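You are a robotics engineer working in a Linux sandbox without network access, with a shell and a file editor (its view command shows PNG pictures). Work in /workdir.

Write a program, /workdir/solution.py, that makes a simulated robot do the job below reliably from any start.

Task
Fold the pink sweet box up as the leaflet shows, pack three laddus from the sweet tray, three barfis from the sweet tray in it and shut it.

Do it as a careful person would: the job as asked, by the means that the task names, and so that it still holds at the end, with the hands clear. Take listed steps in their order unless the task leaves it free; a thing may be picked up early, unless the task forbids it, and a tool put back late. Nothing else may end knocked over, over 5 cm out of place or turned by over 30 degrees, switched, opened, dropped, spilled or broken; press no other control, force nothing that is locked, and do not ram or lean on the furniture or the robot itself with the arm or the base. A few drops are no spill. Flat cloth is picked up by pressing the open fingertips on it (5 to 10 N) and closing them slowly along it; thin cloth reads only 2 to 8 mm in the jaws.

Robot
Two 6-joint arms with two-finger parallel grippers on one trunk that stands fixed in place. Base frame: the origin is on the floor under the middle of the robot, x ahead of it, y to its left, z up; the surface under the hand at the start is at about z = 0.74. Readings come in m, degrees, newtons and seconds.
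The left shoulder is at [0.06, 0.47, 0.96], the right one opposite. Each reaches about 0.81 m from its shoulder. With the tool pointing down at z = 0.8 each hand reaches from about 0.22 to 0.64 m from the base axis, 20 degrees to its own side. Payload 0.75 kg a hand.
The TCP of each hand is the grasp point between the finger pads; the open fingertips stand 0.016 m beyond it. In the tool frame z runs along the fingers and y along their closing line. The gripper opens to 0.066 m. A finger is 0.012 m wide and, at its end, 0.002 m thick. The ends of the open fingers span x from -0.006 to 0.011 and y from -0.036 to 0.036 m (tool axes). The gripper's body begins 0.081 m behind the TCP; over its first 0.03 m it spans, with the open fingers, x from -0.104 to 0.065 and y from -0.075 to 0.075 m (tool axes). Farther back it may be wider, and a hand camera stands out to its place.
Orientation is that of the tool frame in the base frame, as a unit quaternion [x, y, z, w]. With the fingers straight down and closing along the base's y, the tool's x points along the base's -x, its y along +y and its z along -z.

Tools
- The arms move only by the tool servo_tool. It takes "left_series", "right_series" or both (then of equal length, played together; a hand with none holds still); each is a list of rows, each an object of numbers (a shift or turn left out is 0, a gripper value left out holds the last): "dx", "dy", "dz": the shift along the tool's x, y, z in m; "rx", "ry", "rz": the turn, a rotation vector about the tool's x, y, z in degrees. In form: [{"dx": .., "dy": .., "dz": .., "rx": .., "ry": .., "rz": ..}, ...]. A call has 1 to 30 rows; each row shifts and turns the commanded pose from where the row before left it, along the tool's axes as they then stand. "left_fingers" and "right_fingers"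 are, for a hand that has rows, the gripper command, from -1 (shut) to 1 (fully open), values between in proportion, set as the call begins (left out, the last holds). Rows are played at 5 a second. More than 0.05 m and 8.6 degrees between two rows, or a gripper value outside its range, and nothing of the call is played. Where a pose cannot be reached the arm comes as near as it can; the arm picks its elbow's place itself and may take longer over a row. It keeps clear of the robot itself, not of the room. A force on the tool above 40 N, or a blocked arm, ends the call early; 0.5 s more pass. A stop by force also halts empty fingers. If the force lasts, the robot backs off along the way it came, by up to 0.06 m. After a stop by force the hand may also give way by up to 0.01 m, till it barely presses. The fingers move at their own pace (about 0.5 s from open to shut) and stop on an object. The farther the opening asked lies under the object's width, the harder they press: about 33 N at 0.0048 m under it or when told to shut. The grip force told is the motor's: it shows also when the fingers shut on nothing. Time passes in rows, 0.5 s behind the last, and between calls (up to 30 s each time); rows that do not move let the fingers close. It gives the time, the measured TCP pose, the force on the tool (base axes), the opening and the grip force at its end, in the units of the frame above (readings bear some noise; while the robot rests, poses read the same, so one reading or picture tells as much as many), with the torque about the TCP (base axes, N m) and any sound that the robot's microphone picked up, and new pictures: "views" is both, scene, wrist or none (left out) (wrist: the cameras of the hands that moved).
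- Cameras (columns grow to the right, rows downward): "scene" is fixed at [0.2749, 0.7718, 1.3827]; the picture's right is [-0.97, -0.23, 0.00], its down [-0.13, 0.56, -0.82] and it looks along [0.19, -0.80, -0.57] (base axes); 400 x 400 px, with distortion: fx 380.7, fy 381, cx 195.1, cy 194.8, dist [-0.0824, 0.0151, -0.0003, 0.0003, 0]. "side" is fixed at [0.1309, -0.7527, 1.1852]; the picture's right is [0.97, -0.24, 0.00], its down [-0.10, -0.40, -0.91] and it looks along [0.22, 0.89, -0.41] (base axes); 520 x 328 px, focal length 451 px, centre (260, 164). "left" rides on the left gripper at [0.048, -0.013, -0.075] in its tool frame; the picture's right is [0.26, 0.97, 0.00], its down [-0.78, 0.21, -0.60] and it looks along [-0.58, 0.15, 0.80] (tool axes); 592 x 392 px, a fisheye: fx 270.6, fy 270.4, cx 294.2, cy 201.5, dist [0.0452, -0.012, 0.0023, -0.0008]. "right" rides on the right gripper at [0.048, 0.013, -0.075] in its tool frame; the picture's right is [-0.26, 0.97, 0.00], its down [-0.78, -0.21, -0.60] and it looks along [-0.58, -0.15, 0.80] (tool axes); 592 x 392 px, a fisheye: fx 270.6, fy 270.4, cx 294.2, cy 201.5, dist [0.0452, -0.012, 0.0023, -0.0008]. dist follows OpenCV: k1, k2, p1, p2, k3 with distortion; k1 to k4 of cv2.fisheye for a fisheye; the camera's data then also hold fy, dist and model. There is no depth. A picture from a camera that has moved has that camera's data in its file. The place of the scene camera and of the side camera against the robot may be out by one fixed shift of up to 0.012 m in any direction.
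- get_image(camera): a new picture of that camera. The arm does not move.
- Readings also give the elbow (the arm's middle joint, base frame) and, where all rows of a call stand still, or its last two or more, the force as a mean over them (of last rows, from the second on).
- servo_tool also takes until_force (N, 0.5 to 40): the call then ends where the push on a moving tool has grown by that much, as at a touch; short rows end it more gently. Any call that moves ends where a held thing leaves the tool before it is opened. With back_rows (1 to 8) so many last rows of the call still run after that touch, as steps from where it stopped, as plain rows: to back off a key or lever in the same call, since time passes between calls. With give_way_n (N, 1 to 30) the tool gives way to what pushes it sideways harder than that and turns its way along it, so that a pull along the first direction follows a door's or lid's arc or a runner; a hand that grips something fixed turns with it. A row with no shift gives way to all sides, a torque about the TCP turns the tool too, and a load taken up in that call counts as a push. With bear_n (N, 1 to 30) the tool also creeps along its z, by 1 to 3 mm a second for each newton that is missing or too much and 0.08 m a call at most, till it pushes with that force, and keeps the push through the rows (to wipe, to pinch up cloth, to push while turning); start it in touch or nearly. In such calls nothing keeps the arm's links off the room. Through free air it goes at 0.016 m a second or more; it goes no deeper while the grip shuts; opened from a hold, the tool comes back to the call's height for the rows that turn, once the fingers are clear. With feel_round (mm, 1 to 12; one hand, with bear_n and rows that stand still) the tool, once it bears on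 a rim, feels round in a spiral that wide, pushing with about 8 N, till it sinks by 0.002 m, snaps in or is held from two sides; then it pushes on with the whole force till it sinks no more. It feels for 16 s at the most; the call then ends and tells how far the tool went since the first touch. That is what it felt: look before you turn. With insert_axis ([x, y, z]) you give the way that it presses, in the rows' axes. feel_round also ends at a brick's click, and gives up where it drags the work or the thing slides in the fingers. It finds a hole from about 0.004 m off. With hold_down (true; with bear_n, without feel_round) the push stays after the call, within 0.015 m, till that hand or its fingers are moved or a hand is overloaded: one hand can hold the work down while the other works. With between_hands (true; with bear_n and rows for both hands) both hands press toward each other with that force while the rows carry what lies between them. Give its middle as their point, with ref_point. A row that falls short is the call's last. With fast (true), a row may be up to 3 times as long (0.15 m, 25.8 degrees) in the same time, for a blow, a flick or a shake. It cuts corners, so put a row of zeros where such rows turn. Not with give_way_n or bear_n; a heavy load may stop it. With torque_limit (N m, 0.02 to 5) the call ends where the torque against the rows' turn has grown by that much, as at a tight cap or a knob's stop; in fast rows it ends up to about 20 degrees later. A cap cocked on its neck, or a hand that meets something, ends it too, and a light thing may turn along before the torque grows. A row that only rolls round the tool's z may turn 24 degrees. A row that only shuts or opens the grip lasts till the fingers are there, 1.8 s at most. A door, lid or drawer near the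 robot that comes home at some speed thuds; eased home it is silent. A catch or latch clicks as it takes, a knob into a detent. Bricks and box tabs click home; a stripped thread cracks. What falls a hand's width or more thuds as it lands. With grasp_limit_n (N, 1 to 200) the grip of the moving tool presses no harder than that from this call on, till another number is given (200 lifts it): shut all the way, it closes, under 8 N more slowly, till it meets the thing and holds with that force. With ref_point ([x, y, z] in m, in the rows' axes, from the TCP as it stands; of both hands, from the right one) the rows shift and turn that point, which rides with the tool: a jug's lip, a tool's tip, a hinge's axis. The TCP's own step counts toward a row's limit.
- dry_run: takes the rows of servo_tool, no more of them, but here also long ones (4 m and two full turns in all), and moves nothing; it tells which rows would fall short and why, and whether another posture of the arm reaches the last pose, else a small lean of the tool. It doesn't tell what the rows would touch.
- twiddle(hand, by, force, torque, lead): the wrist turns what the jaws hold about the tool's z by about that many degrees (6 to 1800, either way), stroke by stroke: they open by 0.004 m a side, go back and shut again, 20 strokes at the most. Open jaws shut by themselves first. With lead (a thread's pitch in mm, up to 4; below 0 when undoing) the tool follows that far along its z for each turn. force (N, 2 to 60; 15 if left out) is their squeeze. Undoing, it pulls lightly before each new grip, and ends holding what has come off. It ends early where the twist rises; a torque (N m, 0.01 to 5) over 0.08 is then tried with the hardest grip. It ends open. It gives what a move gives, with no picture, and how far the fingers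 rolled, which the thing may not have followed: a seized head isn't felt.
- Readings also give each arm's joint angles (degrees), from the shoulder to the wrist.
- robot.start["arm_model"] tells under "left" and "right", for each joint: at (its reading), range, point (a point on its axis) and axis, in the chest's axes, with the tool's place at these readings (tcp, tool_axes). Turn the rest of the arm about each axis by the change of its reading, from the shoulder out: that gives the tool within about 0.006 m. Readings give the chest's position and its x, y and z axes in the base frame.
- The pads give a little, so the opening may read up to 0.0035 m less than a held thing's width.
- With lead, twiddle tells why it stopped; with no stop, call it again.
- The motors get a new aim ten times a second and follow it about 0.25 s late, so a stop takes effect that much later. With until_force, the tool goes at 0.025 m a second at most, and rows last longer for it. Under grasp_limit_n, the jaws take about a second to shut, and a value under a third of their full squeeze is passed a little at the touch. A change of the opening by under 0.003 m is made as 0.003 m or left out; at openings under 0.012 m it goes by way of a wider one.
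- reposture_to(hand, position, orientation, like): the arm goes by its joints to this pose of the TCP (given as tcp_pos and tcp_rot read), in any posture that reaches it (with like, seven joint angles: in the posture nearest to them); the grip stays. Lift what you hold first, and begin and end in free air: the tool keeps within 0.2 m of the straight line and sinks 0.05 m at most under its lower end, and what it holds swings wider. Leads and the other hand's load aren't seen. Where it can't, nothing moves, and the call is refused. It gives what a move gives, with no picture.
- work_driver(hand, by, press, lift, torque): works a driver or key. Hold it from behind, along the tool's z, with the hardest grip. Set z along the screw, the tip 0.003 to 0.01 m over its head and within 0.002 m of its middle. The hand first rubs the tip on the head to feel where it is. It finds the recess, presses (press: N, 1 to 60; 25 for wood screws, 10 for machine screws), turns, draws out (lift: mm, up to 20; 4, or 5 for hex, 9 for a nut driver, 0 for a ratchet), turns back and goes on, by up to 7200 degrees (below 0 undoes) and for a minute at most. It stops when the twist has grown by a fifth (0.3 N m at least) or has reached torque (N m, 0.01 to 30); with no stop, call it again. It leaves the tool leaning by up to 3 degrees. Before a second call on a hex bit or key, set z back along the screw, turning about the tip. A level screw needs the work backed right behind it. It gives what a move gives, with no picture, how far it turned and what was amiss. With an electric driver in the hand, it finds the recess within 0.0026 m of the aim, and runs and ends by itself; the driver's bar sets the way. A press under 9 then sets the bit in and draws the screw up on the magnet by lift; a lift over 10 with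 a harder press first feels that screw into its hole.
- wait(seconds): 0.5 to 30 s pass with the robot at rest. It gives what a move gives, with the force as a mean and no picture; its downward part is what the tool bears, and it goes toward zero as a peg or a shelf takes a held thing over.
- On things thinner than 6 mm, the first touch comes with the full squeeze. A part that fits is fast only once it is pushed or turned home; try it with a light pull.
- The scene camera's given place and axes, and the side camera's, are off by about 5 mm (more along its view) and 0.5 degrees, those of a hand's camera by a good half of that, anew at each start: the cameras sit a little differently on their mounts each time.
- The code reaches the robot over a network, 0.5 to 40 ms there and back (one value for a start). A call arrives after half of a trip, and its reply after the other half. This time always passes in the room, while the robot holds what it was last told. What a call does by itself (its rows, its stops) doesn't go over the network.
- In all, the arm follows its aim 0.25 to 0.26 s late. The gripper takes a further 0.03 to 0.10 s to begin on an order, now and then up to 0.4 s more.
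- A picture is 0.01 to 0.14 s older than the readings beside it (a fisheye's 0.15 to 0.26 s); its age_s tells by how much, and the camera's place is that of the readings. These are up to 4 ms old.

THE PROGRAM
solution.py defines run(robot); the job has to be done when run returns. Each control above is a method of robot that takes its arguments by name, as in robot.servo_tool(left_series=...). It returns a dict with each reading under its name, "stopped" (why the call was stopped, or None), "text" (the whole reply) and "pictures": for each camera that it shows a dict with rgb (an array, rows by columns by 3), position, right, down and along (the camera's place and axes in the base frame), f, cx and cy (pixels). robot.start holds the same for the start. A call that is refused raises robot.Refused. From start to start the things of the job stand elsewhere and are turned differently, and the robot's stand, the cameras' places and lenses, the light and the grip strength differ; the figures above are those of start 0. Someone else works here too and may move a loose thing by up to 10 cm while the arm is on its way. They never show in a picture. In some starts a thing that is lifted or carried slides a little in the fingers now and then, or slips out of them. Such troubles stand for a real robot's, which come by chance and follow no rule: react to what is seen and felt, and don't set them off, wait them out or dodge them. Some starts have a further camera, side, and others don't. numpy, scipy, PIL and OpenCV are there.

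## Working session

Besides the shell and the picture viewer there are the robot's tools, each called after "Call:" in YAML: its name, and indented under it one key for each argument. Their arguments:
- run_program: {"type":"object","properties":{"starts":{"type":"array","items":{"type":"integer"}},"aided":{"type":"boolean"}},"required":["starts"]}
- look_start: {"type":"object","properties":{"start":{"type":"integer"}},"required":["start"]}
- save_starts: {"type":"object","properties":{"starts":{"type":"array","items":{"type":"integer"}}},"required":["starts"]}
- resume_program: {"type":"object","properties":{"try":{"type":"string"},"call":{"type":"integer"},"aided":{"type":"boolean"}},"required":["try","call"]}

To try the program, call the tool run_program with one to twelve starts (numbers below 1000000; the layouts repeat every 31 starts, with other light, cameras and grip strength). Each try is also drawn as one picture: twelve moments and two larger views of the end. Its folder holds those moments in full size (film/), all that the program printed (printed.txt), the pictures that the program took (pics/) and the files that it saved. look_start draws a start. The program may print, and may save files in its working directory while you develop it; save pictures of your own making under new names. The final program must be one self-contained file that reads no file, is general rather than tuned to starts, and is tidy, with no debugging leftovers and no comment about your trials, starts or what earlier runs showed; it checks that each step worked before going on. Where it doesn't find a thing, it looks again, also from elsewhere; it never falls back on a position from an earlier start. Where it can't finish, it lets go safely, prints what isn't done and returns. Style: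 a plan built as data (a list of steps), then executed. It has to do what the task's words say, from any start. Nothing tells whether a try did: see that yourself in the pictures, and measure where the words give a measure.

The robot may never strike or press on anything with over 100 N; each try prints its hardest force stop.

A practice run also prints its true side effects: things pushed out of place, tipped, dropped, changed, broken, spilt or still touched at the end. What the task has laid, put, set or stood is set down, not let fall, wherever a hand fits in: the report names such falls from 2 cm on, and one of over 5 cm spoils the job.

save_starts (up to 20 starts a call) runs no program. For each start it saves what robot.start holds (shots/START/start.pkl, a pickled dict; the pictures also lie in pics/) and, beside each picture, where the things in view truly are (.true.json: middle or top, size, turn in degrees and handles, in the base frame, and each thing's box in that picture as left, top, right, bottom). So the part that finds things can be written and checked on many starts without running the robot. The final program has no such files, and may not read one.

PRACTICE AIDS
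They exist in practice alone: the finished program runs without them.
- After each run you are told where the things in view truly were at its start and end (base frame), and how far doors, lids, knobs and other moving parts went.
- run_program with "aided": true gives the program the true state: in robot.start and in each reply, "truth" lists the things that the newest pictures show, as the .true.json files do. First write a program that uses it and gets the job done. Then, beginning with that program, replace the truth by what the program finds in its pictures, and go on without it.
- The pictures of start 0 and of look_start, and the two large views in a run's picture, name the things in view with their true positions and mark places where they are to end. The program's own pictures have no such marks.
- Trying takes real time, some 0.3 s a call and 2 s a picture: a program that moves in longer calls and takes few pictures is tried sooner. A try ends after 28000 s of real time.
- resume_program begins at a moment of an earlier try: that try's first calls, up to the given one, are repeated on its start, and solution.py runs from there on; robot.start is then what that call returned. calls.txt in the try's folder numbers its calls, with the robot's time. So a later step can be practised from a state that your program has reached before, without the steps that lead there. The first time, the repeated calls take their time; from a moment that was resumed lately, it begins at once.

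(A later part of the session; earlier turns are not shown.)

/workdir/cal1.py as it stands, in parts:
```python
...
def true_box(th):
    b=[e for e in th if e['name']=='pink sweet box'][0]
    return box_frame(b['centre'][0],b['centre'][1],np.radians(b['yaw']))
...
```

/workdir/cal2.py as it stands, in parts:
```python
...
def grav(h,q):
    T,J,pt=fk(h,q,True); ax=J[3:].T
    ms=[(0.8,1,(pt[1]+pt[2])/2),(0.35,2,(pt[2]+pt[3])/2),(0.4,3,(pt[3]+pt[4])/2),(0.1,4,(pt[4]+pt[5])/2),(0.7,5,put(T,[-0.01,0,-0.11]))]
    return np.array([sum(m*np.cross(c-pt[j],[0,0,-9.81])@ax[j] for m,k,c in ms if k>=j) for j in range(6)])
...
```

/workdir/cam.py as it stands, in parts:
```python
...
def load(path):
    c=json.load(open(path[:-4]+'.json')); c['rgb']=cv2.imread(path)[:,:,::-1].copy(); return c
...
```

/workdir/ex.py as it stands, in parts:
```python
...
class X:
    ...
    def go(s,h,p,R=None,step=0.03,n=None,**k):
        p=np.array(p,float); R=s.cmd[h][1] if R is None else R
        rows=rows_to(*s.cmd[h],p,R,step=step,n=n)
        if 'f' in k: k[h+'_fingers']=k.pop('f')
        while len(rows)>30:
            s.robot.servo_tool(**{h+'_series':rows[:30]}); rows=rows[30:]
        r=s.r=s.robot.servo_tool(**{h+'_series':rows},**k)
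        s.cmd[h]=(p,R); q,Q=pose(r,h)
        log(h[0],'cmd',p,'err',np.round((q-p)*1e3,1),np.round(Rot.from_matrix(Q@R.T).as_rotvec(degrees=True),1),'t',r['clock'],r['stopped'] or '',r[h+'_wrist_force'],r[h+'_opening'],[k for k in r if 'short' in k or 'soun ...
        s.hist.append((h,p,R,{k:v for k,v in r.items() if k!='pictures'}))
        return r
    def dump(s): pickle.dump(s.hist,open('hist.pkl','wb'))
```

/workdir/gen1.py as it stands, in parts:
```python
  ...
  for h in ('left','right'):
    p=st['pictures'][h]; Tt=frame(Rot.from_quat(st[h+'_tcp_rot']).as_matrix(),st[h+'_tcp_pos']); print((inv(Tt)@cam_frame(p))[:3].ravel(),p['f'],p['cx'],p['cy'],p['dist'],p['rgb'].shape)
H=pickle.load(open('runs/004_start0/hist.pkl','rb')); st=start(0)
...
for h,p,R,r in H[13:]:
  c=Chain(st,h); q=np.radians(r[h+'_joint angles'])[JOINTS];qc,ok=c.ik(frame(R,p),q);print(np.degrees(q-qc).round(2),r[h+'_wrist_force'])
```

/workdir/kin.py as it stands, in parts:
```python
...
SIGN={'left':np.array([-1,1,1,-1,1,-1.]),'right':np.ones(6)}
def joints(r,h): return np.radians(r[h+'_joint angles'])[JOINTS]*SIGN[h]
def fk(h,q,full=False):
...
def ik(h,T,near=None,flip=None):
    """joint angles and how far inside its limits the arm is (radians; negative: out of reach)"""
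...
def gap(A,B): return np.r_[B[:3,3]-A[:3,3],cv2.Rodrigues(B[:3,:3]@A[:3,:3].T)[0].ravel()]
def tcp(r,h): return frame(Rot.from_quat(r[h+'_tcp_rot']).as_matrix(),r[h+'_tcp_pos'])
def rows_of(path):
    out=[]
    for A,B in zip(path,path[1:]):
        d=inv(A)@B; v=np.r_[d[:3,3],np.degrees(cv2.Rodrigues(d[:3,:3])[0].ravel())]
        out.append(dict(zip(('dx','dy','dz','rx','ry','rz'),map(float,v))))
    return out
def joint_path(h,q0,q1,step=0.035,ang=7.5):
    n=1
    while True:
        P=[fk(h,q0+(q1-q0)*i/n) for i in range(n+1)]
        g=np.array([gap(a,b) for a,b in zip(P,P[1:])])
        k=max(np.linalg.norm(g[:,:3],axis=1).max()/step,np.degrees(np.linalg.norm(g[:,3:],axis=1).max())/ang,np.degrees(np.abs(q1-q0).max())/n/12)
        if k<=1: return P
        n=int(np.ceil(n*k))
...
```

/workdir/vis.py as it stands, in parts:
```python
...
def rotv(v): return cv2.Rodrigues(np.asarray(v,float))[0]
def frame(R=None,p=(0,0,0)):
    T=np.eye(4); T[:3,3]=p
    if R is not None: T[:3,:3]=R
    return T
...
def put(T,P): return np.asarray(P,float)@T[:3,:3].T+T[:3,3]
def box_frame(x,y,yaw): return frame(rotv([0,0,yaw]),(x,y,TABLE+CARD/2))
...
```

View /workdir/v/a.png

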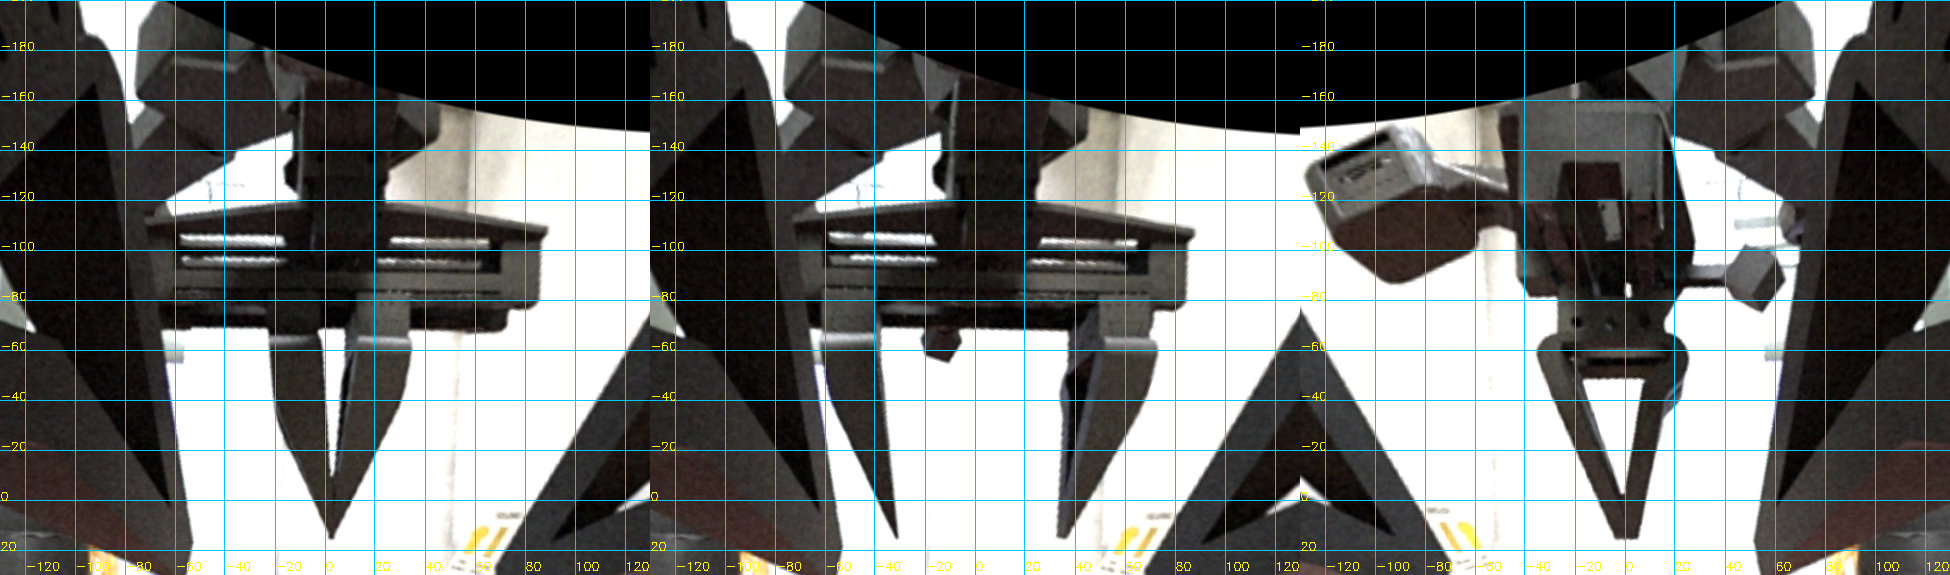

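```bash
cd /workdir
cat > core.py <<'E'
from kin import *
import pickle,time
np.set_printoptions(suppress=True,precision=1,linewidth=220)
LOG=open('log.txt','w')
def log(*a): print(*a,file=LOG,flush=True)
UP=np.array([0,0,1.]); EX=np.array([1.,0,0]); EY=np.array([0,1.,0])
BAND=np.radians([.1,.8,.4,.2,.15,.15]); BIAS=np.radians([0,.22,.2,0,.1,0])
def unit(v): return np.asarray(v,float)/np.linalg.norm(v)
def tool(z,x):
    z=unit(z); x=unit(x-z*(x@z)); return np.c_[x,np.cross(z,x),z]
def tip(side=0,opening=0.066): return np.array([.0035,side*opening/2,.016])
def at(R,p,point): return frame(R,np.asarray(p)-R@point)
def line(A,B,step=0.02,ang=6,point=np.zeros(3)):
    a,b=put(A,point),put(B,point); w=gap(A,B)[3:]
    n=max(1,int(np.ceil(max(np.linalg.norm(b-a)/step,np.degrees(np.linalg.norm(w))/ang))))
    return [at(rotv(w*i/n)@A[:3,:3],a+(b-a)*i/n,point) for i in range(1,n+1)]
class Hand:
    def __init__(s,rig,h):
        s.rig=rig; s.h=h; s.off=np.zeros(6); s.cmd=tcp(rig.r,h); s.lead=np.zeros(6); s.aim=None
    def q(s): return ik(s.h,tcp(s.rig.r,s.h),joints(s.rig.r,s.h))[0]+s.off
    def pose(s): return fk(s.h,s.q())
    def goal(s): return s.pose() if s.aim is None else fk(s.h,s.aim)
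    def rows(s,path,comp=True):
        q=s.q() if s.aim is None else s.aim; out=[s.cmd]
        for T in path:
            qn,m=ik(s.h,T,q)
            if m<0: log('  !! unreachable',m,np.degrees(qn))
            if comp: s.lead=np.clip(s.lead+(qn-q)*3,-BAND,BAND)
            q=qn; G=fk(s.h,q-s.off+s.lead-BIAS)
            out+=line(out[-1],G,0.045,8.2)
        s.aim=q; s.cmd=out[-1]
        return rows_of(out)
class Rig:
    def __init__(s,robot):
        s.robot=robot; s.r=robot.start; s.L=Hand(s,'left'); s.R=Hand(s,'right'); s.n=0
    def play(s,H,path,f=None,tag='',comp=True,**k):
        rows=H.rows(path,comp)
        if f is not None: k[H.h+'_fingers']=float(np.clip(f/0.033-1,-1,1))
        views=k.pop('views',None)
        for i in range(0,len(rows),30):
            if views and i+30>=len(rows): k['views']=views
            s.r=s.robot.servo_tool(**{H.h+'_series':rows[i:i+30]},**k); s.n+=1
        r=s.r; e=gap(H.goal(),H.pose())
        extra={a:b for a,b in r.items() if not a.startswith(('left_','right_','chest')) and a not in('text','truth','pictures','clock') and b and 'allow' not in a}
        log(s.n,H.h[0],tag,'t',r['clock'],'err',e[:3]*1e3,np.degrees(e[3:]),'F',r[H.h+'_wrist_force'],'o',r[H.h+'_opening'],r[H.h+'_grip_force'],extra or '')
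        return r
    def go(s,H,T,step=0.02,ang=6,point=np.zeros(3),**k): return s.play(H,line(H.goal(),T,step,ang,point),**k)
    def swing(s,H,T,**k):
        q0=H.q() if H.aim is None else H.aim
        return s.play(H,joint_path(H.h,q0,ik(H.h,T)[0])[1:],**k)
    def settle(s,H,n=3,tol=0.0008,**k):
        for i in range(n):
            if np.linalg.norm(gap(H.goal(),H.pose())[:3])<tol: break
            e=H.aim-H.q(); big=np.abs(e)>np.radians([.04,.05,.06,.15,.12,.3])
            new=np.where(e*H.lead>0,H.lead+0.8*e,np.sign(e)*BAND*0.8)
            H.lead=np.where(big,new,H.lead)
            s.play(H,[H.goal()],tag='settle',comp=False,**k)
    def look(s,camera='scene',B=None):
        r=s.robot.get_image(camera=camera); s.n+=1
        if 'truth' in r:
            b=[e for e in r['truth'] if e['name']=='pink sweet box']
            log(s.n,'   TRUTH',[(e['centre'],e['yaw'],e['tilt']) for e in b],{e['name'][15:]:e['now'] for e in r['truth'] if 'now' in e and abs(e['now'])>0.5})
            if b: s.B=box_frame(b[0]['centre'][0],b[0]['centre'][1],np.radians(b[0]['yaw']))
        return r
def rig0(robot):
    g=Rig(robot); g.L.off=np.radians([-1.82,.68,-.6,4.53,.38,.38]); g.R.off=np.radians([.53,.34,-.03,-2.1,-.26,2.66])
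    g.B=box_frame(.381,.105,np.radians(-58)); return g
def lean(o,tilt): return -unit(o)*np.sin(np.radians(tilt))-UP*np.cos(np.radians(tilt))
E
cat > solution.py <<'E'
import sys; sys.path.insert(0,'/workdir')
from core import *
def run(robot):
    g=rig0(robot); L,R=g.L,g.R; B=g.B; X,Y=B[:3,0],B[:3,1]
    P=lambda x,y,z:put(B,[x/1e3,y/1e3,z/1e3-CARD/2])
    o=-X; Rl=tool(lean(o,45),-Y); sd=np.sign(Rl[:,1]@o); tp=tip(sd)
    g.swing(L,at(Rl,P(-150,0,60),tp),tag='L over')
    # right hand holds the base down
    Rr=tool(lean(X,35),-Y)
    g.swing(R,at(Rr,P(40,0,50),tip()),f=0,tag='R over')
    g.go(R,at(Rr,P(40,0,6),tip()),tag='R near'); g.settle(R)
    for z in(2,-2,-6,-12,-20): g.go(R,at(Rr,P(40,0,z),tip()),tag=f'R z{z}')
    g.go(L,at(Rl,P(-146,0,5),tp),tag='L near'); g.settle(L)
    for z in(2,0,-2,-5): g.go(L,at(Rl,P(-146,0,z),tp),tag=f'L z{z}')
    g.look('left')
    for x in(-140,-136,-132,-128,-124,-118):
        g.go(L,at(Rl,P(x,0,-5),tp),tag=f'L x{x}',step=0.002)
        if x>-134: g.look('left')
    for x,z in((-118,3),(-116,10),(-112,18)):
        g.go(L,at(Rl,P(x,0,z),tp),tag=f'L x{x} z{z}',step=0.003); g.look('left')
    g.look('scene')
E
```

```text
(no output)
```

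Call:
run_program:
  starts: [0]
  aided: true

```text
start 0: the program ran to its end; ended at 32 s after 37 calls; force stops 3, the hardest at 46 N; side effects: none; picture: runs/006_start0/film.png
truly, at the start (base frame, m): pink sweet box middle [0.381, 0.105, 0.741], turned -58.0 degrees; laddu middle [0.314, -0.228, 0.76], turned -97.0 degrees; pink sweet box inside top [0.383, 0.106, 0.743], turned -58.0 degrees; laddu middle [0.464, -0.22, 0.76], turned -177.0 degrees; laddu middle [0.389, -0.224, 0.76], turned -137.0 degrees; barfi middle [0.46, -0.144, 0.754], turned 89.0 degrees; barfi middle [0.385, -0.148, 0.754], turned 94.0 degrees; barfi middle [0.31, -0.152, 0.754], turned 99.0 degrees; sweet tray middle [0.387, -0.186, 0.747], turned 93.0 degrees; pink sweet box front wall middle [0.304, 0.056, 0.741], turned to -0.0 degrees (shut 90.0, open 0.0); pink sweet box wall top middle [0.282, 0.043, 0.741], turned to -0.0 degrees (shut 90.0, open 0.0); pink sweet box inner wall middle [0.26, 0.029, 0.741], turned to 0.0 degrees (shut 90.0, open 0.0); pink sweet box left front ear middle [0.241, 0.152, 0.741], turned to -0.0 degrees (shut 90.0, open 0.0); pink sweet box left side middle [0.321, 0.202, 0.741], turned to 0.0 degrees (shut 90.0, open 0.0); pink sweet box right front ear middle [0.362, -0.041, 0.741], turned to -0.0 degrees (shut 90.0, open 0.0); pink sweet box right side middle [0.442, 0.008, 0.741], turned to 0.0 degrees (shut 90.0, open 0.0)
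truly, at the end (base frame, m): pink sweet box middle [0.381, 0.105, 0.742], turned -58.0 degrees; laddu middle [0.314, -0.228, 0.76], turned -97.0 degrees; pink sweet box inside top [0.383, 0.106, 0.743], turned -58.0 degrees; laddu middle [0.464, -0.22, 0.76], turned -177.0 degrees; laddu middle [0.389, -0.224, 0.76], turned -137.0 degrees; barfi middle [0.46, -0.144, 0.754], turned 89.0 degrees; barfi middle [0.385, -0.148, 0.754], turned 94.0 degrees; barfi middle [0.31, -0.152, 0.754], turned 99.0 degrees; pink sweet box left side middle [0.321, 0.202, 0.742], turned to -0.0 degrees (shut 90.0, open 0.0); pink sweet box right side middle [0.442, 0.008, 0.742], turned to -0.0 degrees (shut 90.0, open 0.0); pink sweet box front wall middle [0.304, 0.056, 0.741], turned to -0.0 degrees (shut 90.0, open 0.0); pink sweet box left back ear middle [0.398, 0.25, 0.742], turned to 0.0 degrees (shut 90.0, open 0.0); pink sweet box right front ear middle [0.362, -0.041, 0.741], turned to -0.0 degrees (shut 90.0, open 0.0); pink sweet box back wall middle [0.459, 0.154, 0.742], turned to -0.0 degrees (shut 90.0, open 0.0); pink sweet box left front ear middle [0.241, 0.152, 0.741], turned to -0.0 degrees (shut 90.0, open 0.0); pink sweet box right back ear middle [0.519, 0.057, 0.742], turned to 0.0 degrees (shut 90.0, open 0.0)
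truly, parts that move: pink sweet box front wall turns from 90 (shut) to 0 (open) degrees: -0 at the start, -0 to -0 on the way, -0 at the end; pink sweet box wall top turns from 90 (shut) to 0 (open) degrees: -0 at the start, -0 to -0 on the way, 0 at the end; pink sweet box inner wall turns from 90 (shut) to 0 (open) degrees: 0 at the start, 0 to 0 on the way, 0 at the end; pink sweet box left front ear turns from 90 (shut) to 0 (open) degrees: -0 at the start, -0 to -0 on the way, -0 at the end; pink sweet box left side turns from 90 (shut) to 0 (open) degrees: 0 at the start, 0 to 0 on the way, -0 at the end; pink sweet box right front ear turns from 90 (shut) to 0 (open) degrees: -0 at the start, -0 to -0 on the way, -0 at the end; pink sweet box right side turns from 90 (shut) to 0 (open) degrees: 0 at the start, 0 to 0 on the way, -0 at the end; pink sweet box left back ear turns from 90 (shut) to 0 (open) degrees: 0 at the start, 0 to 0 on the way, 0 at the end
```

```bash
cd /workdir; cut -c1-260 runs/006_start0/log.txt
```

```text
1 l L over t 5.5 err [ 1.4 -3.4  4. ] [-1.1 -0.4  0.1] F [2.2, -0.7, -2.2] o 0.0659 0.0 
  !! unreachable -0.00953633662826947 [46.8 70.5 26.5 34.9 75.7  8.2]
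2 r R over t 8.7 err [-0.3 -1.2 -4.4] [-0.7 -0.1 -0.1] F [-3.6, -3.6, 0.7] o 0.0 26.1 
  !! unreachable -0.03408166533034418 [46.8 72.  26.5 35.1 74.6  7.3]
  !! unreachable -0.06309392898670563 [46.8 73.6 26.  35.3 73.7  6.7]
  !! unreachable -0.09705611998642816 [46.8 75.6 24.9 35.4 73.   6.1]
3 r R near t 9.4 err [-0.3 -0.7 39.6] [-0.6 -0.2 -0.2] F [-3.4, -3.8, 0.5] o 0.0 25.0 {'right hand out of reach, approached as far as the arm can': 'row 1 (row 1: joint 2 at its end (1 is at the shoulder); short by 0.015 m and 0.0 degrees)'}
  !! unreachable -0.09705611998642949 [46.8 75.6 24.9 35.4 73.   6.1]
4 r settle t 10.1 err [-1.7  0.  21.7] [ 0.4 -0.4  0.2] F [0.8, 1.5, 0.8] o 0.0 25.8 {'right hand out of reach, approached as far as the arm can': 'row 1 (row 1: joint 2 at its end (1 is at the shoulder); short by 0.011 m and 0.0 degrees)'}
  !! unreachable -0.09705611998642949 [46.8 75.6 24.9 35.4 73.   6.1]
5 r settle t 10.9 err [-10.3  -8.7  -4.3] [-1.5  1.9 -0.7] F [1.2, 0.8, 1.0] o 0.0 25.9 
  !! unreachable -0.09705611998642949 [46.8 75.6 24.9 35.4 73.   6.1]
6 r settle t 11.6 err [-10.8  -9.   -4.2] [-1.5  2.  -0.6] F [-1.0, -0.6, -0.4] o 0.0 25.4 {'right hand out of reach, approached as far as the arm can': 'row 1 (row 1: joint 2 at its end (1 is at the shoulder); short by 0.009 m and 2.0 degrees)'}
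  !! unreachable -0.10732067632268683 [46.8 76.1 24.4 35.5 72.9  6. ]
7 r R z2 t 12.5 err [-10.8  -8.7  29.7] [-2.2  2.8 -1.2] F [-0.6, -0.1, -1.7] o 0.0 26.3 
  !! unreachable -0.11808714204082627 [46.8 76.8 24.  35.5 72.7  6. ]
8 r R z-2 t 13.3 err [-10.1  -8.5  34.3] [-2.2  2.6 -1.4] F [0.9, 0.1, -0.9] o 0.0 25.5 
  !! unreachable -0.12941400376293632 [46.8 77.4 23.4 35.5 72.7  5.9]
9 r R z-6 t 14.1 err [-8.8 -7.3 38.5] [-1.6  2.1 -1.2] F [1.5, 2.3, -1.2] o 0.0 25.5 
  !! unreachable -0.14763468799996504 [46.8 78.5 22.5 35.5 72.6  5.8]
10 r R z-12 t 14.8 err [-7.8 -6.2 44.7] [-1.4  1.8 -1.2] F [0.1, 0.8, 0.8] o 0.0 25.9 
  !! unreachable -0.1749312777113614 [46.8 80.  20.8 35.5 72.6  5.9]
11 r R z-20 t 15.5 err [-8.  -6.3 47.2] [-1.1  1.5 -1.2] F [1.7, 1.0, -0.1] o 0.0 26.2 
12 l L near t 16.6 err [ 1.  -3.1  0.7] [-0.5  0.2  0.1] F [-1.7, 1.3, 1.5] o 0.0659 0.1 
13 l settle t 17.4 err [ 1.5 -3.2  2.3] [-0.4 -0.1 -0.2] F [0.0, 0.0, -3.0] o 0.0659 0.0 
14 l settle t 18.1 err [ 1.1 -2.3  2. ] [-0.2 -0.5 -0.4] F [-0.1, 0.0, 1.1] o 0.0659 0.1 
15 l settle t 18.8 err [-0.2  0.6 -0.5] [ 0.1 -0.3  0.2] F [0.6, -0.4, 0.9] o 0.0659 0.0 
16 l L z2 t 19.5 err [-2.   0.6 -1.6] [0.  0.4 0.3] F [0.0, 0.8, 1.9] o 0.0659 0.1 
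17 l L z0 t 20.3 err [-2.4  0.1  0.1] [-0.2  0.7  0.3] F [-5.8, 4.2, 9.6] o 0.0659 0.1 
18 l L z-2 t 21.0 err [-2.4  0.1  2.1] [-0.3  0.7  0.4] F [-11.1, 10.9, 22.4] o 0.0651 0.0 
19 l L z-5 t 21.9 err [-2.   0.1  5.3] [-0.7  0.8  0.6] F [-4.1, 2.9, 8.9] o 0.0655 0.1 {'stopped': 'stopped in row 1 (left hand): the force on the tool passed its limit at 44 N (the readings are from after the stop); the commanded pose is now the measured one
20    TRUTH [([0.381, 0.105, 0.742], -58.0, 0)] {}
21 l L x-140 t 23.1 err [-5.   5.2  5.1] [-0.5  1.1  1.2] F [-8.1, 10.5, 18.2] o 0.0651 0.2 {'stops so far': '1, the hardest at 44 N'}
22 l L x-136 t 24.0 err [-6.5  8.4  5. ] [-0.3  1.4  1.5] F [-14.0, 15.6, 23.4] o 0.0655 0.1 {'stops so far': '1, the hardest at 44 N'}
23 l L x-132 t 25.2 err [-8.2 11.3  5.1] [-0.2  1.9  1.7] F [-2.9, 3.0, 8.1] o 0.0655 0.1 {'stopped': 'stopped in row 3 (left hand): the force on the tool passed its limit at 46 N (the readings are from after the stop); the commanded pose is now the measured o
24    TRUTH [([0.381, 0.105, 0.742], -58.0, 0)] {}
25 l L x-128 t 26.4 err [-10.2  14.7   5. ] [-0.1  2.   1.9] F [-5.6, 6.8, 12.1] o 0.0655 0.0 {'stops so far': '2, the hardest at 46 N'}
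26    TRUTH [([0.381, 0.105, 0.742], -58.0, 0)] {}
27 l L x-124 t 27.5 err [-12.   17.8   4.9] [0.4 2.2 2.1] F [-10.6, 12.0, 19.4] o 0.0655 0.1 {'stops so far': '2, the hardest at 46 N'}
28    TRUTH [([0.381, 0.105, 0.742], -58.0, 0)] {}
29 l L x-118 t 28.9 err [-14.7  23.    5. ] [0.6 2.7 2.5] F [-3.3, 1.3, 6.0] o 0.0655 0.0 {'stopped': 'stopped in row 3 (left hand): the force on the tool passed its limit at 43 N (the readings are from after the stop); the commanded pose is now the measured o
30    TRUTH [([0.381, 0.105, 0.742], -58.0, 0)] {}
31 l L x-118 z3 t 30.0 err [-15.   22.7   9.4] [0.3 2.  2.3] F [0.9, -1.2, -2.5] o 0.0659 0.1 {'stops so far': '3, the hardest at 46 N'}
32    TRUTH [([0.381, 0.105, 0.742], -58.0, 0)] {}
33 l L x-116 z10 t 31.2 err [-16.6  23.8   8.1] [0.3 2.3 1.9] F [-0.7, 1.2, -2.7] o 0.0659 0.1 {'stops so far': '3, the hardest at 46 N'}
34    TRUTH [([0.381, 0.105, 0.742], -58.0, 0)] {}
35 l L x-112 z18 t 32.3 err [-13.2  23.8   8.7] [0.5 1.9 2.2] F [-0.2, 0.6, -3.1] o 0.0659 0.1 {'stops so far': '3, the hardest at 46 N'}
36    TRUTH [([0.381, 0.105, 0.742], -58.0, 0)] {}
37    TRUTH [([0.381, 0.105, 0.742], -58.0, 0)] {}
```

View /workdir/runs/006_start0/film.png

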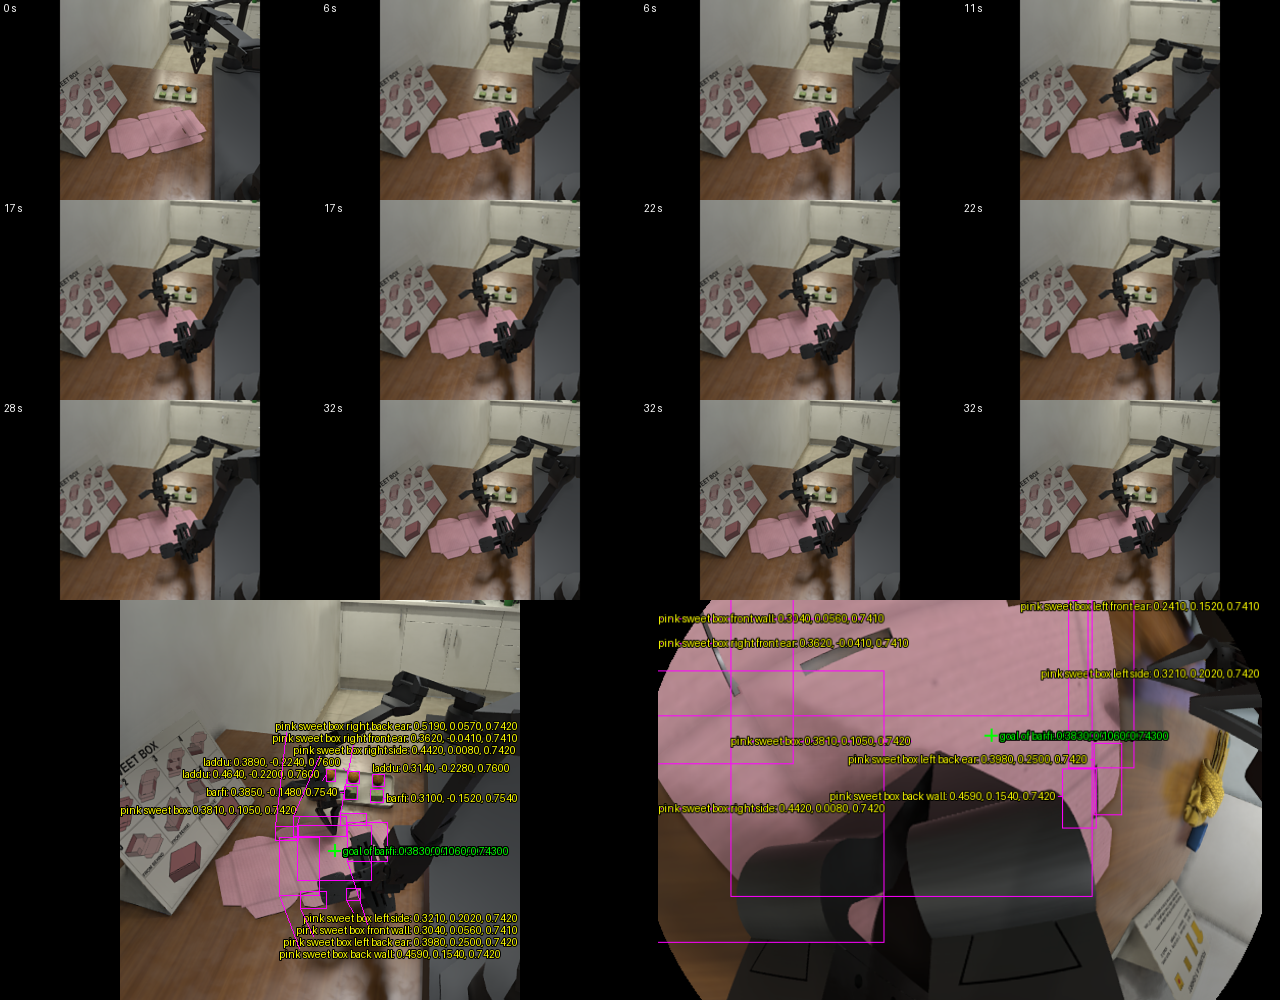

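```bash
cd /workdir
python3 - <<'E'
s=open('core.py').read()
s=s.replace("""        r=s.r; e=gap(H.goal(),H.pose())
""","""        r=s.r; e=gap(H.goal(),H.pose())
        if r['stopped'] or any('out of reach' in a for a in r):
            H.cmd=tcp(r,H.h); H.aim=None; H.lead=np.zeros(6)
""").replace("extra={a:b for","extra={a[:25]:str(b)[:150] for").replace("and 'allow' not in a}","and 'allow' not in a and 'so far' not in a}")
s+='''
def radial(h,p,tilt,spin=0):
    o=unit((SHOULDER[h]-p)*[1,1,0]); z=lean(o,tilt)
    return tool(z,o)@rz(np.radians(spin))
'''
open('core.py','w').write(s)
E
cat > solution.py <<'E'
import sys; sys.path.insert(0,'/workdir')
from core import *
def run(robot):
    g=rig0(robot); L,R=g.L,g.R; B=g.B; X,Y=B[:3,0],B[:3,1]
    P=lambda x,y,z:put(B,[x/1e3,y/1e3,z/1e3-CARD/2])
    o=-X; Rl=tool(lean(o,45),-Y); sd=np.sign(Rl[:,1]@o); tp=tip(sd)
    g.swing(L,at(Rl,P(-150,0,60),tp),tag='L over')
    Rr=radial('right',P(40,-20,0),40)
    g.swing(R,at(Rr,P(40,-20,50),tip()),f=0,tag='R over')
    g.go(R,at(Rr,P(40,-20,8),tip()),tag='R near'); g.settle(R)
    for z in(2,-2,-6,-12,-20): g.go(R,at(Rr,P(40,-20,z),tip()),tag=f'R z{z}')
    g.go(L,at(Rl,P(-146,0,5),tp),tag='L near'); g.settle(L)
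    for z in(2,1,0.5): g.go(L,at(Rl,P(-146,0,z),tp),tag=f'L z{z}')
    for x in(-143,-140,-137,-134,-131,-128,-125,-122):
        g.go(L,at(Rl,P(x,0,0),tp),tag=f'L x{x}',step=0.002)
        if x>-135: g.look('left')
    for x,z in((-121,4),(-119,10),(-116,18),(-110,22),(-103,26)):
        g.go(L,at(Rl,P(x,0,z),tp),tag=f'L x{x} z{z}',step=0.003); g.look('left')
    g.go(L,at(Rl,P(-150,0,10),tp),tag='back',step=0.005); g.look('left')
    g.look('scene')
E
```

```text
(no output)
```

Call:
run_program:
  starts: [0]
  aided: true

```text
start 0: the program ran to its end; ended at 37 s after 44 calls; force stops 0; side effects: sweet box is still touched; picture: runs/007_start0/film.png
truly, at the start (base frame, m): pink sweet box middle [0.381, 0.105, 0.741], turned -58.0 degrees; laddu middle [0.314, -0.228, 0.76], turned -97.0 degrees; pink sweet box inside top [0.383, 0.106, 0.743], turned -58.0 degrees; laddu middle [0.464, -0.22, 0.76], turned -177.0 degrees; laddu middle [0.389, -0.224, 0.76], turned -137.0 degrees; barfi middle [0.46, -0.144, 0.754], turned 89.0 degrees; barfi middle [0.385, -0.148, 0.754], turned 94.0 degrees; barfi middle [0.31, -0.152, 0.754], turned 99.0 degrees; sweet tray middle [0.387, -0.186, 0.747], turned 93.0 degrees; pink sweet box front wall middle [0.304, 0.056, 0.741], turned to -0.0 degrees (shut 90.0, open 0.0); pink sweet box wall top middle [0.282, 0.043, 0.741], turned to -0.0 degrees (shut 90.0, open 0.0); pink sweet box inner wall middle [0.26, 0.029, 0.741], turned to 0.0 degrees (shut 90.0, open 0.0); pink sweet box left front ear middle [0.241, 0.152, 0.741], turned to -0.0 degrees (shut 90.0, open 0.0); pink sweet box left side middle [0.321, 0.202, 0.741], turned to 0.0 degrees (shut 90.0, open 0.0); pink sweet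 box right front ear middle [0.362, -0.041, 0.741], turned to -0.0 degrees (shut 90.0, open 0.0); pink sweet box right side middle [0.442, 0.008, 0.741], turned to 0.0 degrees (shut 90.0, open 0.0)
truly, at the end (base frame, m): pink sweet box middle [0.404, 0.107, 0.741], turned -56.0 degrees; laddu middle [0.314, -0.228, 0.76], turned -97.0 degrees; pink sweet box inside top [0.405, 0.108, 0.743], turned -56.0 degrees; laddu middle [0.464, -0.22, 0.76], turned -177.0 degrees; laddu middle [0.389, -0.224, 0.76], turned -137.0 degrees; barfi middle [0.46, -0.144, 0.754], turned 89.0 degrees; barfi middle [0.385, -0.148, 0.754], turned 94.0 degrees; barfi middle [0.31, -0.152, 0.754], turned 99.0 degrees; pink sweet box left side middle [0.34, 0.202, 0.742], turned to 0.2 degrees (shut 90.0, open 0.0); pink sweet box front wall middle [0.328, 0.056, 0.742], turned to 0.0 degrees (shut 90.0, open 0.0); pink sweet box right side middle [0.468, 0.013, 0.742], turned to 0.0 degrees (shut 90.0, open 0.0); pink sweet box wall top middle [0.306, 0.041, 0.742], turned to 0.0 degrees (shut 90.0, open 0.0); pink sweet box left front ear middle [0.262, 0.149, 0.742], turned to 0.0 degrees (shut 90.0, open 0.0); pink sweet box right front ear middle [0.39, -0.04, 0.742], turned to 0.0 degrees (shut 90.0, open 0.0); pink sweet box left back ear middle [0.415, 0.253, 0.742], turned to 0.0 degrees (shut 90.0, open 0.0); pink sweet box inner wall middle [0.285, 0.027, 0.742], turned to 0.0 degrees (shut 90.0, open 0.0)
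truly, parts that move: pink sweet box front wall turns from 90 (shut) to 0 (open) degrees: -0 at the start, -0 to -0 on the way, 0 at the end; pink sweet box wall top turns from 90 (shut) to 0 (open) degrees: -0 at the start, -0 to -0 on the way, 0 at the end; pink sweet box inner wall turns from 90 (shut) to 0 (open) degrees: 0 at the start, 0 to 0 on the way, 0 at the end; pink sweet box left front ear turns from 90 (shut) to 0 (open) degrees: -0 at the start, -0 to -0 on the way, 0 at the end; pink sweet box left side turns from 90 (shut) to 0 (open) degrees: 0 at the start, 0 to 14.6 on the way, 0.2 at the end; pink sweet box right front ear turns from 90 (shut) to 0 (open) degrees: -0 at the start, -0 to -0 on the way, 0 at the end; pink sweet box right side turns from 90 (shut) to 0 (open) degrees: 0 at the start, 0 to 0 on the way, 0 at the end; pink sweet box left back ear turns from 90 (shut) to 0 (open) degrees: 0 at the start, 0 to 0 on the way, 0 at the end
```

```bash
cd /workdir; cut -c1-260 $(ls -d runs/* | tail -1)/log.txt
```

```text
1 l L over t 5.5 err [ 1.4 -3.4  4. ] [-1.1 -0.4  0.1] F [2.2, -0.7, -2.2] o 0.0659 0.0 
2 r R over t 8.5 err [ 0.3 -0.7 -3.7] [-0.6  0.2 -0.2] F [-1.3, -2.3, 0.7] o 0.0 26.1 
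3 r R near t 9.8 err [ 0.9  1.1 -2.3] [-0.2 -0.  -0.1] F [-2.4, -1.7, 0.5] o 0.0 25.7 
4 r settle t 10.5 err [ 1.2  1.4 -1.9] [-0.1 -0.2 -0.1] F [2.2, 3.1, -1.7] o 0.0 25.2 
5 r settle t 11.3 err [ 0.1  0.6 -2.5] [-0.2 -0.1  0. ] F [1.7, 3.9, -2.1] o 0.0 25.5 
6 r settle t 12.0 err [-0.3 -0.4 -1.9] [-0.3 -0.   0.1] F [1.2, 3.8, -1.8] o 0.0 25.5 
7 r R z2 t 12.7 err [0.4 0.7 3.2] [ 0.1 -0.  -0.1] F [-4.0, -4.8, 9.7] o 0.0 26.0 
8 r R z-2 t 13.4 err [2.6 3.7 7.2] [ 0.5 -0.5  0.1] F [-3.5, -5.8, 11.0] o 0.0 25.6 
9 r R z-6 t 14.3 err [ 4.5  6.5 11. ] [ 1.2 -0.9 -0. ] F [-3.6, -5.6, 11.7] o 0.0 25.9 
10 r R z-12 t 15.0 err [ 5.5  8.3 16.8] [ 1.6 -1.3  0.1] F [-4.6, -7.0, 16.3] o 0.0 25.9 
11 r R z-20 t 15.7 err [ 7.5 11.2 24.6] [ 2.4 -1.8  0.2] F [-4.9, -8.4, 20.3] o 0.0 25.6 
12 l L near t 16.9 err [ 1.3 -3.1  0.6] [-0.6  0.1  0.1] F [-0.6, 0.7, 0.5] o 0.0659 0.2 
13 l settle t 17.7 err [ 2.3 -2.6  1.5] [-0.1 -0.3  0.1] F [1.5, -0.2, -1.7] o 0.0659 0.1 
14 l settle t 18.4 err [ 0.4 -1.6  1.6] [-0.2 -0.4 -0.2] F [0.9, -0.7, 1.1] o 0.0659 0.0 
15 l settle t 19.1 err [-0.   0.1 -0.7] [ 0.4  0.  -0.2] F [0.1, -0.4, -0.2] o 0.0659 0.1 
16 l L z2 t 19.9 err [-0.7 -0.2 -0.7] [-0.1  0.3  0.3] F [-0.1, 0.4, 2.1] o 0.0659 0.0 
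17 l L z1 t 20.6 err [-1.1  0.1 -0.4] [-0.1  0.4  0.3] F [-0.6, 0.6, 2.0] o 0.0659 0.1 
18 l L z0.5 t 21.3 err [-1.2 -0.   0. ] [-0.1  0.4  0.3] F [-0.8, 1.5, 0.1] o 0.0659 0.1 
19 l L x-143 t 22.2 err [ 1.3 -2.7  1.1] [-0.3  0.3  0.3] F [-1.3, 1.0, 0.9] o 0.0659 0.1 
20 l L x-140 t 23.2 err [ 0.3 -1.3  0.2] [-0.1  0.5  0.4] F [-3.1, 4.4, 6.7] o 0.0659 0.1 
21 l L x-137 t 24.1 err [-0.6  0.7  0.3] [-0.1  0.4  0.5] F [-6.0, 8.3, 9.9] o 0.0659 0.0 
22 l L x-134 t 25.0 err [0.1 2.1 0.2] [0.1 0.3 0.6] F [-7.4, 10.0, 11.9] o 0.0659 0.1 
23    TRUTH [([0.393, 0.116, 0.741], -58.0, 0)] {}
24 l L x-131 t 26.0 err [0.4 2.9 0.2] [0.1 0.3 0.6] F [-7.2, 10.5, 13.0] o 0.0659 0.1 
25    TRUTH [([0.395, 0.115, 0.741], -58.0, 0)] {}
26 l L x-128 t 26.9 err [0.9 3.1 0.1] [0.1 0.3 0.7] F [-7.3, 10.4, 13.1] o 0.0659 0.0 
27    TRUTH [([0.397, 0.113, 0.741], -57.0, 0)] {}
28 l L x-125 t 27.9 err [1.  3.6 0.1] [0.2 0.2 0.8] F [-8.8, 11.2, 14.6] o 0.0659 0.0 
29    TRUTH [([0.399, 0.111, 0.741], -57.0, 0)] {}
30 l L x-122 t 28.8 err [1.4 3.8 0.2] [0.1 0.3 0.9] F [-9.4, 11.4, 15.6] o 0.0659 0.2 
31    TRUTH [([0.401, 0.109, 0.741], -56.0, 0)] {}
32 l L x-121 z4 t 29.8 err [-1.3  2.6 -2.9] [0.7 0.9 0.5] F [-4.6, 5.8, -3.9] o 0.0659 0.2 
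33    TRUTH [([0.402, 0.109, 0.741], -56.0, 0)] {}
34 l L x-119 z10 t 30.9 err [-2.1  3.6 -4.7] [0.9 0.8 0.4] F [-4.5, 6.6, -4.8] o 0.0659 0.3 
35    TRUTH [([0.402, 0.109, 0.741], -56.0, 0)] {'left side': 4.4}
36 l L x-116 z18 t 32.1 err [-2.9  5.  -5.9] [1.1 0.9 0.3] F [-4.2, 7.6, -4.8] o 0.0659 0.1 
37    TRUTH [([0.402, 0.109, 0.741], -56.0, 0)] {'left side': 13.0}
38 l L x-110 z22 t 33.2 err [-5.   9.1 -8.9] [1.7 1.4 0.6] F [-6.2, 10.6, -3.6] o 0.0659 0.2 
39    TRUTH [([0.402, 0.108, 0.741], -56.0, 0)] {'left side': 14.6}
40 l L x-103 z26 t 34.4 err [ 0.5 -3.   3.1] [-0.5 -0.3  0.2] F [-0.4, 0.3, -0.9] o 0.0659 0.1 
41    TRUTH [([0.404, 0.107, 0.741], -56.0, 0)] {}
42 l back t 36.9 err [ 0.6 -4.1  0.8] [-0.2  0.3  0.3] F [1.4, -0.2, 1.4] o 0.0659 0.1 
43    TRUTH [([0.404, 0.107, 0.741], -56.0, 0)] {}
44    TRUTH [([0.404, 0.107, 0.741], -56.0, 0)] {}
```

```bash
cd /workdir; cat > kp1.py <<'E'
from kin import *
from cal2 import grav
import pickle
np.set_printoptions(suppress=True,precision=2,linewidth=200)
D=[]
for h,p,R,r in pickle.load(open('runs/004_start0/hist.pkl','rb')): D.append((h,frame(R,p),r))
for e in pickle.load(open('runs/005_start0/data.pkl','rb'))[2]: D.append((e['h'],e['cmd'],e['r']))
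for hh in SIGN:
  E=[];Tq=[];G=[]
  for h,C,r in D:
    if h!=hh: continue
    q=ik(h,tcp(r,h),joints(r,h))[0]; qc=ik(h,C,q)[0]; J=fk(h,q,True)[1]
    E.append(q-qc); Tq.append(J.T@np.r_[r[h+'_wrist_force'],r[h+'_wrist_torque']]); G.append(grav(h,q))
  E,Tq,G=map(np.array,(E,Tq,G))
  for j in range(6):
    X=np.c_[E[:,j],np.ones(len(E))]; w=np.linalg.lstsq(X,Tq[:,j],rcond=None)[0]; print(hh,j,w,(Tq[:,j]-X@w).std().round(3),Tq[:,j].std().round(3))
E
python3 kp1.py
```

```text
left 0 [-9.26  0.02] 0.256 0.256
left 1 [2.12 0.06] 0.388 0.389
left 2 [83.21 -0.2 ] 0.509 0.804
left 3 [5.03 0.01] 0.09 0.092
left 4 [-27.97  -0.05] 0.53 0.545
left 5 [ 0.9 -0. ] 0.02 0.021
right 0 [22.42 -0.07] 0.303 0.309
right 1 [5.85 0.18] 0.323 0.333
right 2 [39.22  0.29] 0.776 0.855
right 3 [2.25 0.  ] 0.088 0.09
right 4 [11.91 -0.01] 0.652 0.658
right 5 [-0.62  0.  ] 0.03 0.031
```

```bash
cd /workdir; python3 - <<'E'
s=open('core.py').read()
s=s.replace("""        r=s.r; e=gap(H.goal(),H.pose())
""","""        r=s.r; e=gap(H.goal(),H.pose())
        pickle.dump((H.h,tag,H.cmd,{a:b for a,b in r.items() if a not in('pictures','text')}),RAW); RAW.flush()
""").replace("def log(","RAW=open('raw.pkl','wb')\ndef log(")
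open('core.py','w').write(s)
E
cat > solution.py <<'E'
import sys; sys.path.insert(0,'/workdir')
from core import *
def run(robot):
    g=rig0(robot); L,R=g.L,g.R
    for H,pts in((L,[((.42,.36),0,0,12),((.33,.38),0,90,6),((.55,.42),30,90,20)]),(R,[((.28,-.33),0,0,6),((.53,-.33),20,90,20)])):
      for p,tilt,spin,depth in pts:
        p=np.r_[p,TABLE]; Rr=radial(H.h,p,tilt,spin); pt=tip()
        g.swing(H,at(Rr,p+UP*0.12,pt),f=0,tag='over')
        g.go(H,at(Rr,p+UP*0.008,pt),tag='near')
        for z in np.linspace(0,depth,4): g.go(H,at(Rr,p-UP*z/1e3,pt),tag='press',step=0.003)
        for d in((1,0),(-1,0),(0,1),(0,-1),(0,0)): g.go(H,at(Rr,p-UP*z/1e3+np.r_[d,0]*depth*0.0007,pt),tag='press',step=0.003)
        g.go(H,at(Rr,p+UP*0.12,pt),tag='up')
E
```

```text
(no output)
```

Call:
run_program:
  starts: [0]

```text
start 0: the program ran to its end; ended at 89 s after 60 calls; force stops 7, the hardest at 42 N; side effects: none; picture: runs/008_start0/film.png
truly, at the start (base frame, m): pink sweet box middle [0.381, 0.105, 0.741], turned -58.0 degrees; laddu middle [0.314, -0.228, 0.76], turned -97.0 degrees; pink sweet box inside top [0.383, 0.106, 0.743], turned -58.0 degrees; laddu middle [0.464, -0.22, 0.76], turned -177.0 degrees; laddu middle [0.389, -0.224, 0.76], turned -137.0 degrees; barfi middle [0.46, -0.144, 0.754], turned 89.0 degrees; barfi middle [0.385, -0.148, 0.754], turned 94.0 degrees; barfi middle [0.31, -0.152, 0.754], turned 99.0 degrees; sweet tray middle [0.387, -0.186, 0.747], turned 93.0 degrees; pink sweet box front wall middle [0.304, 0.056, 0.741], turned to -0.0 degrees (shut 90.0, open 0.0); pink sweet box wall top middle [0.282, 0.043, 0.741], turned to -0.0 degrees (shut 90.0, open 0.0); pink sweet box inner wall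 middle [0.26, 0.029, 0.741], turned to 0.0 degrees (shut 90.0, open 0.0); pink sweet box left front ear middle [0.241, 0.152, 0.741], turned to -0.0 degrees (shut 90.0, open 0.0); pink sweet box left side middle [0.321, 0.202, 0.741], turned to 0.0 degrees (shut 90.0, open 0.0); pink sweet box right front ear middle [0.362, -0.041, 0.741], turned to -0.0 degrees (shut 90.0, open 0.0); pink sweet box right side middle [0.442, 0.008, 0.741], turned to 0.0 degrees (shut 90.0, open 0.0)
truly, at the end (base frame, m): pink sweet box middle [0.381, 0.105, 0.741], turned -58.0 degrees; laddu middle [0.314, -0.228, 0.76], turned -97.0 degrees; pink sweet box inside top [0.383, 0.106, 0.743], turned -58.0 degrees; laddu middle [0.464, -0.22, 0.76], turned -177.0 degrees; laddu middle [0.389, -0.224, 0.76], turned -137.0 degrees; barfi middle [0.46, -0.144, 0.754], turned 89.0 degrees; barfi middle [0.385, -0.148, 0.754], turned 94.0 degrees; barfi middle [0.31, -0.152, 0.754], turned 99.0 degrees; pink sweet box left lid wing middle [0.48, 0.289, 0.741], turned to 0.0 degrees (shut 90.0, open 0.0); pink sweet box lid flap middle [0.602, 0.244, 0.741], turned to 0.0 degrees (shut 90.0, open 0.0); sweet tray middle [0.387, -0.186, 0.747], turned 93.0 degrees; pink sweet box lid middle [0.532, 0.2, 0.741], turned to -0.0 degrees (shut 90.0, open 0.0); pink sweet box left back ear middle [0.398, 0.25, 0.741], turned to 0.0 degrees (shut 90.0, open 0.0); pink sweet box back wall middle [0.459, 0.154, 0.741], turned to -0.0 degrees (shut 90.0, open 0.0); pink sweet box right lid wing middle [0.59, 0.113, 0.741], turned to 0.0 degrees (shut 90.0, open 0.0); pink sweet box left side middle [0.321, 0.202, 0.741], turned to 0.0 degrees (shut 90.0, open 0.0)
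truly, parts that move: pink sweet box front wall turns from 90 (shut) to 0 (open) degrees: -0 at the start, -0 to -0 on the way, -0 at the end; pink sweet box wall top turns from 90 (shut) to 0 (open) degrees: -0 at the start, -0 to -0 on the way, -0 at the end; pink sweet box inner wall turns from 90 (shut) to 0 (open) degrees: 0 at the start, 0 to 0 on the way, 0 at the end; pink sweet box left front ear turns from 90 (shut) to 0 (open) degrees: -0 at the start, -0 to -0 on the way, -0 at the end; pink sweet box left side turns from 90 (shut) to 0 (open) degrees: 0 at the start, 0 to 0 on the way, 0 at the end; pink sweet box right front ear turns from 90 (shut) to 0 (open) degrees: -0 at the start, -0 to -0 on the way, -0 at the end; pink sweet box right side turns from 90 (shut) to 0 (open) degrees: 0 at the start, 0 to 0 on the way, 0 at the end; pink sweet box left lid wing turns from 90 (shut) to 0 (open) degrees: 0 at the start, 0 to 0 on the way, 0 at the end
```

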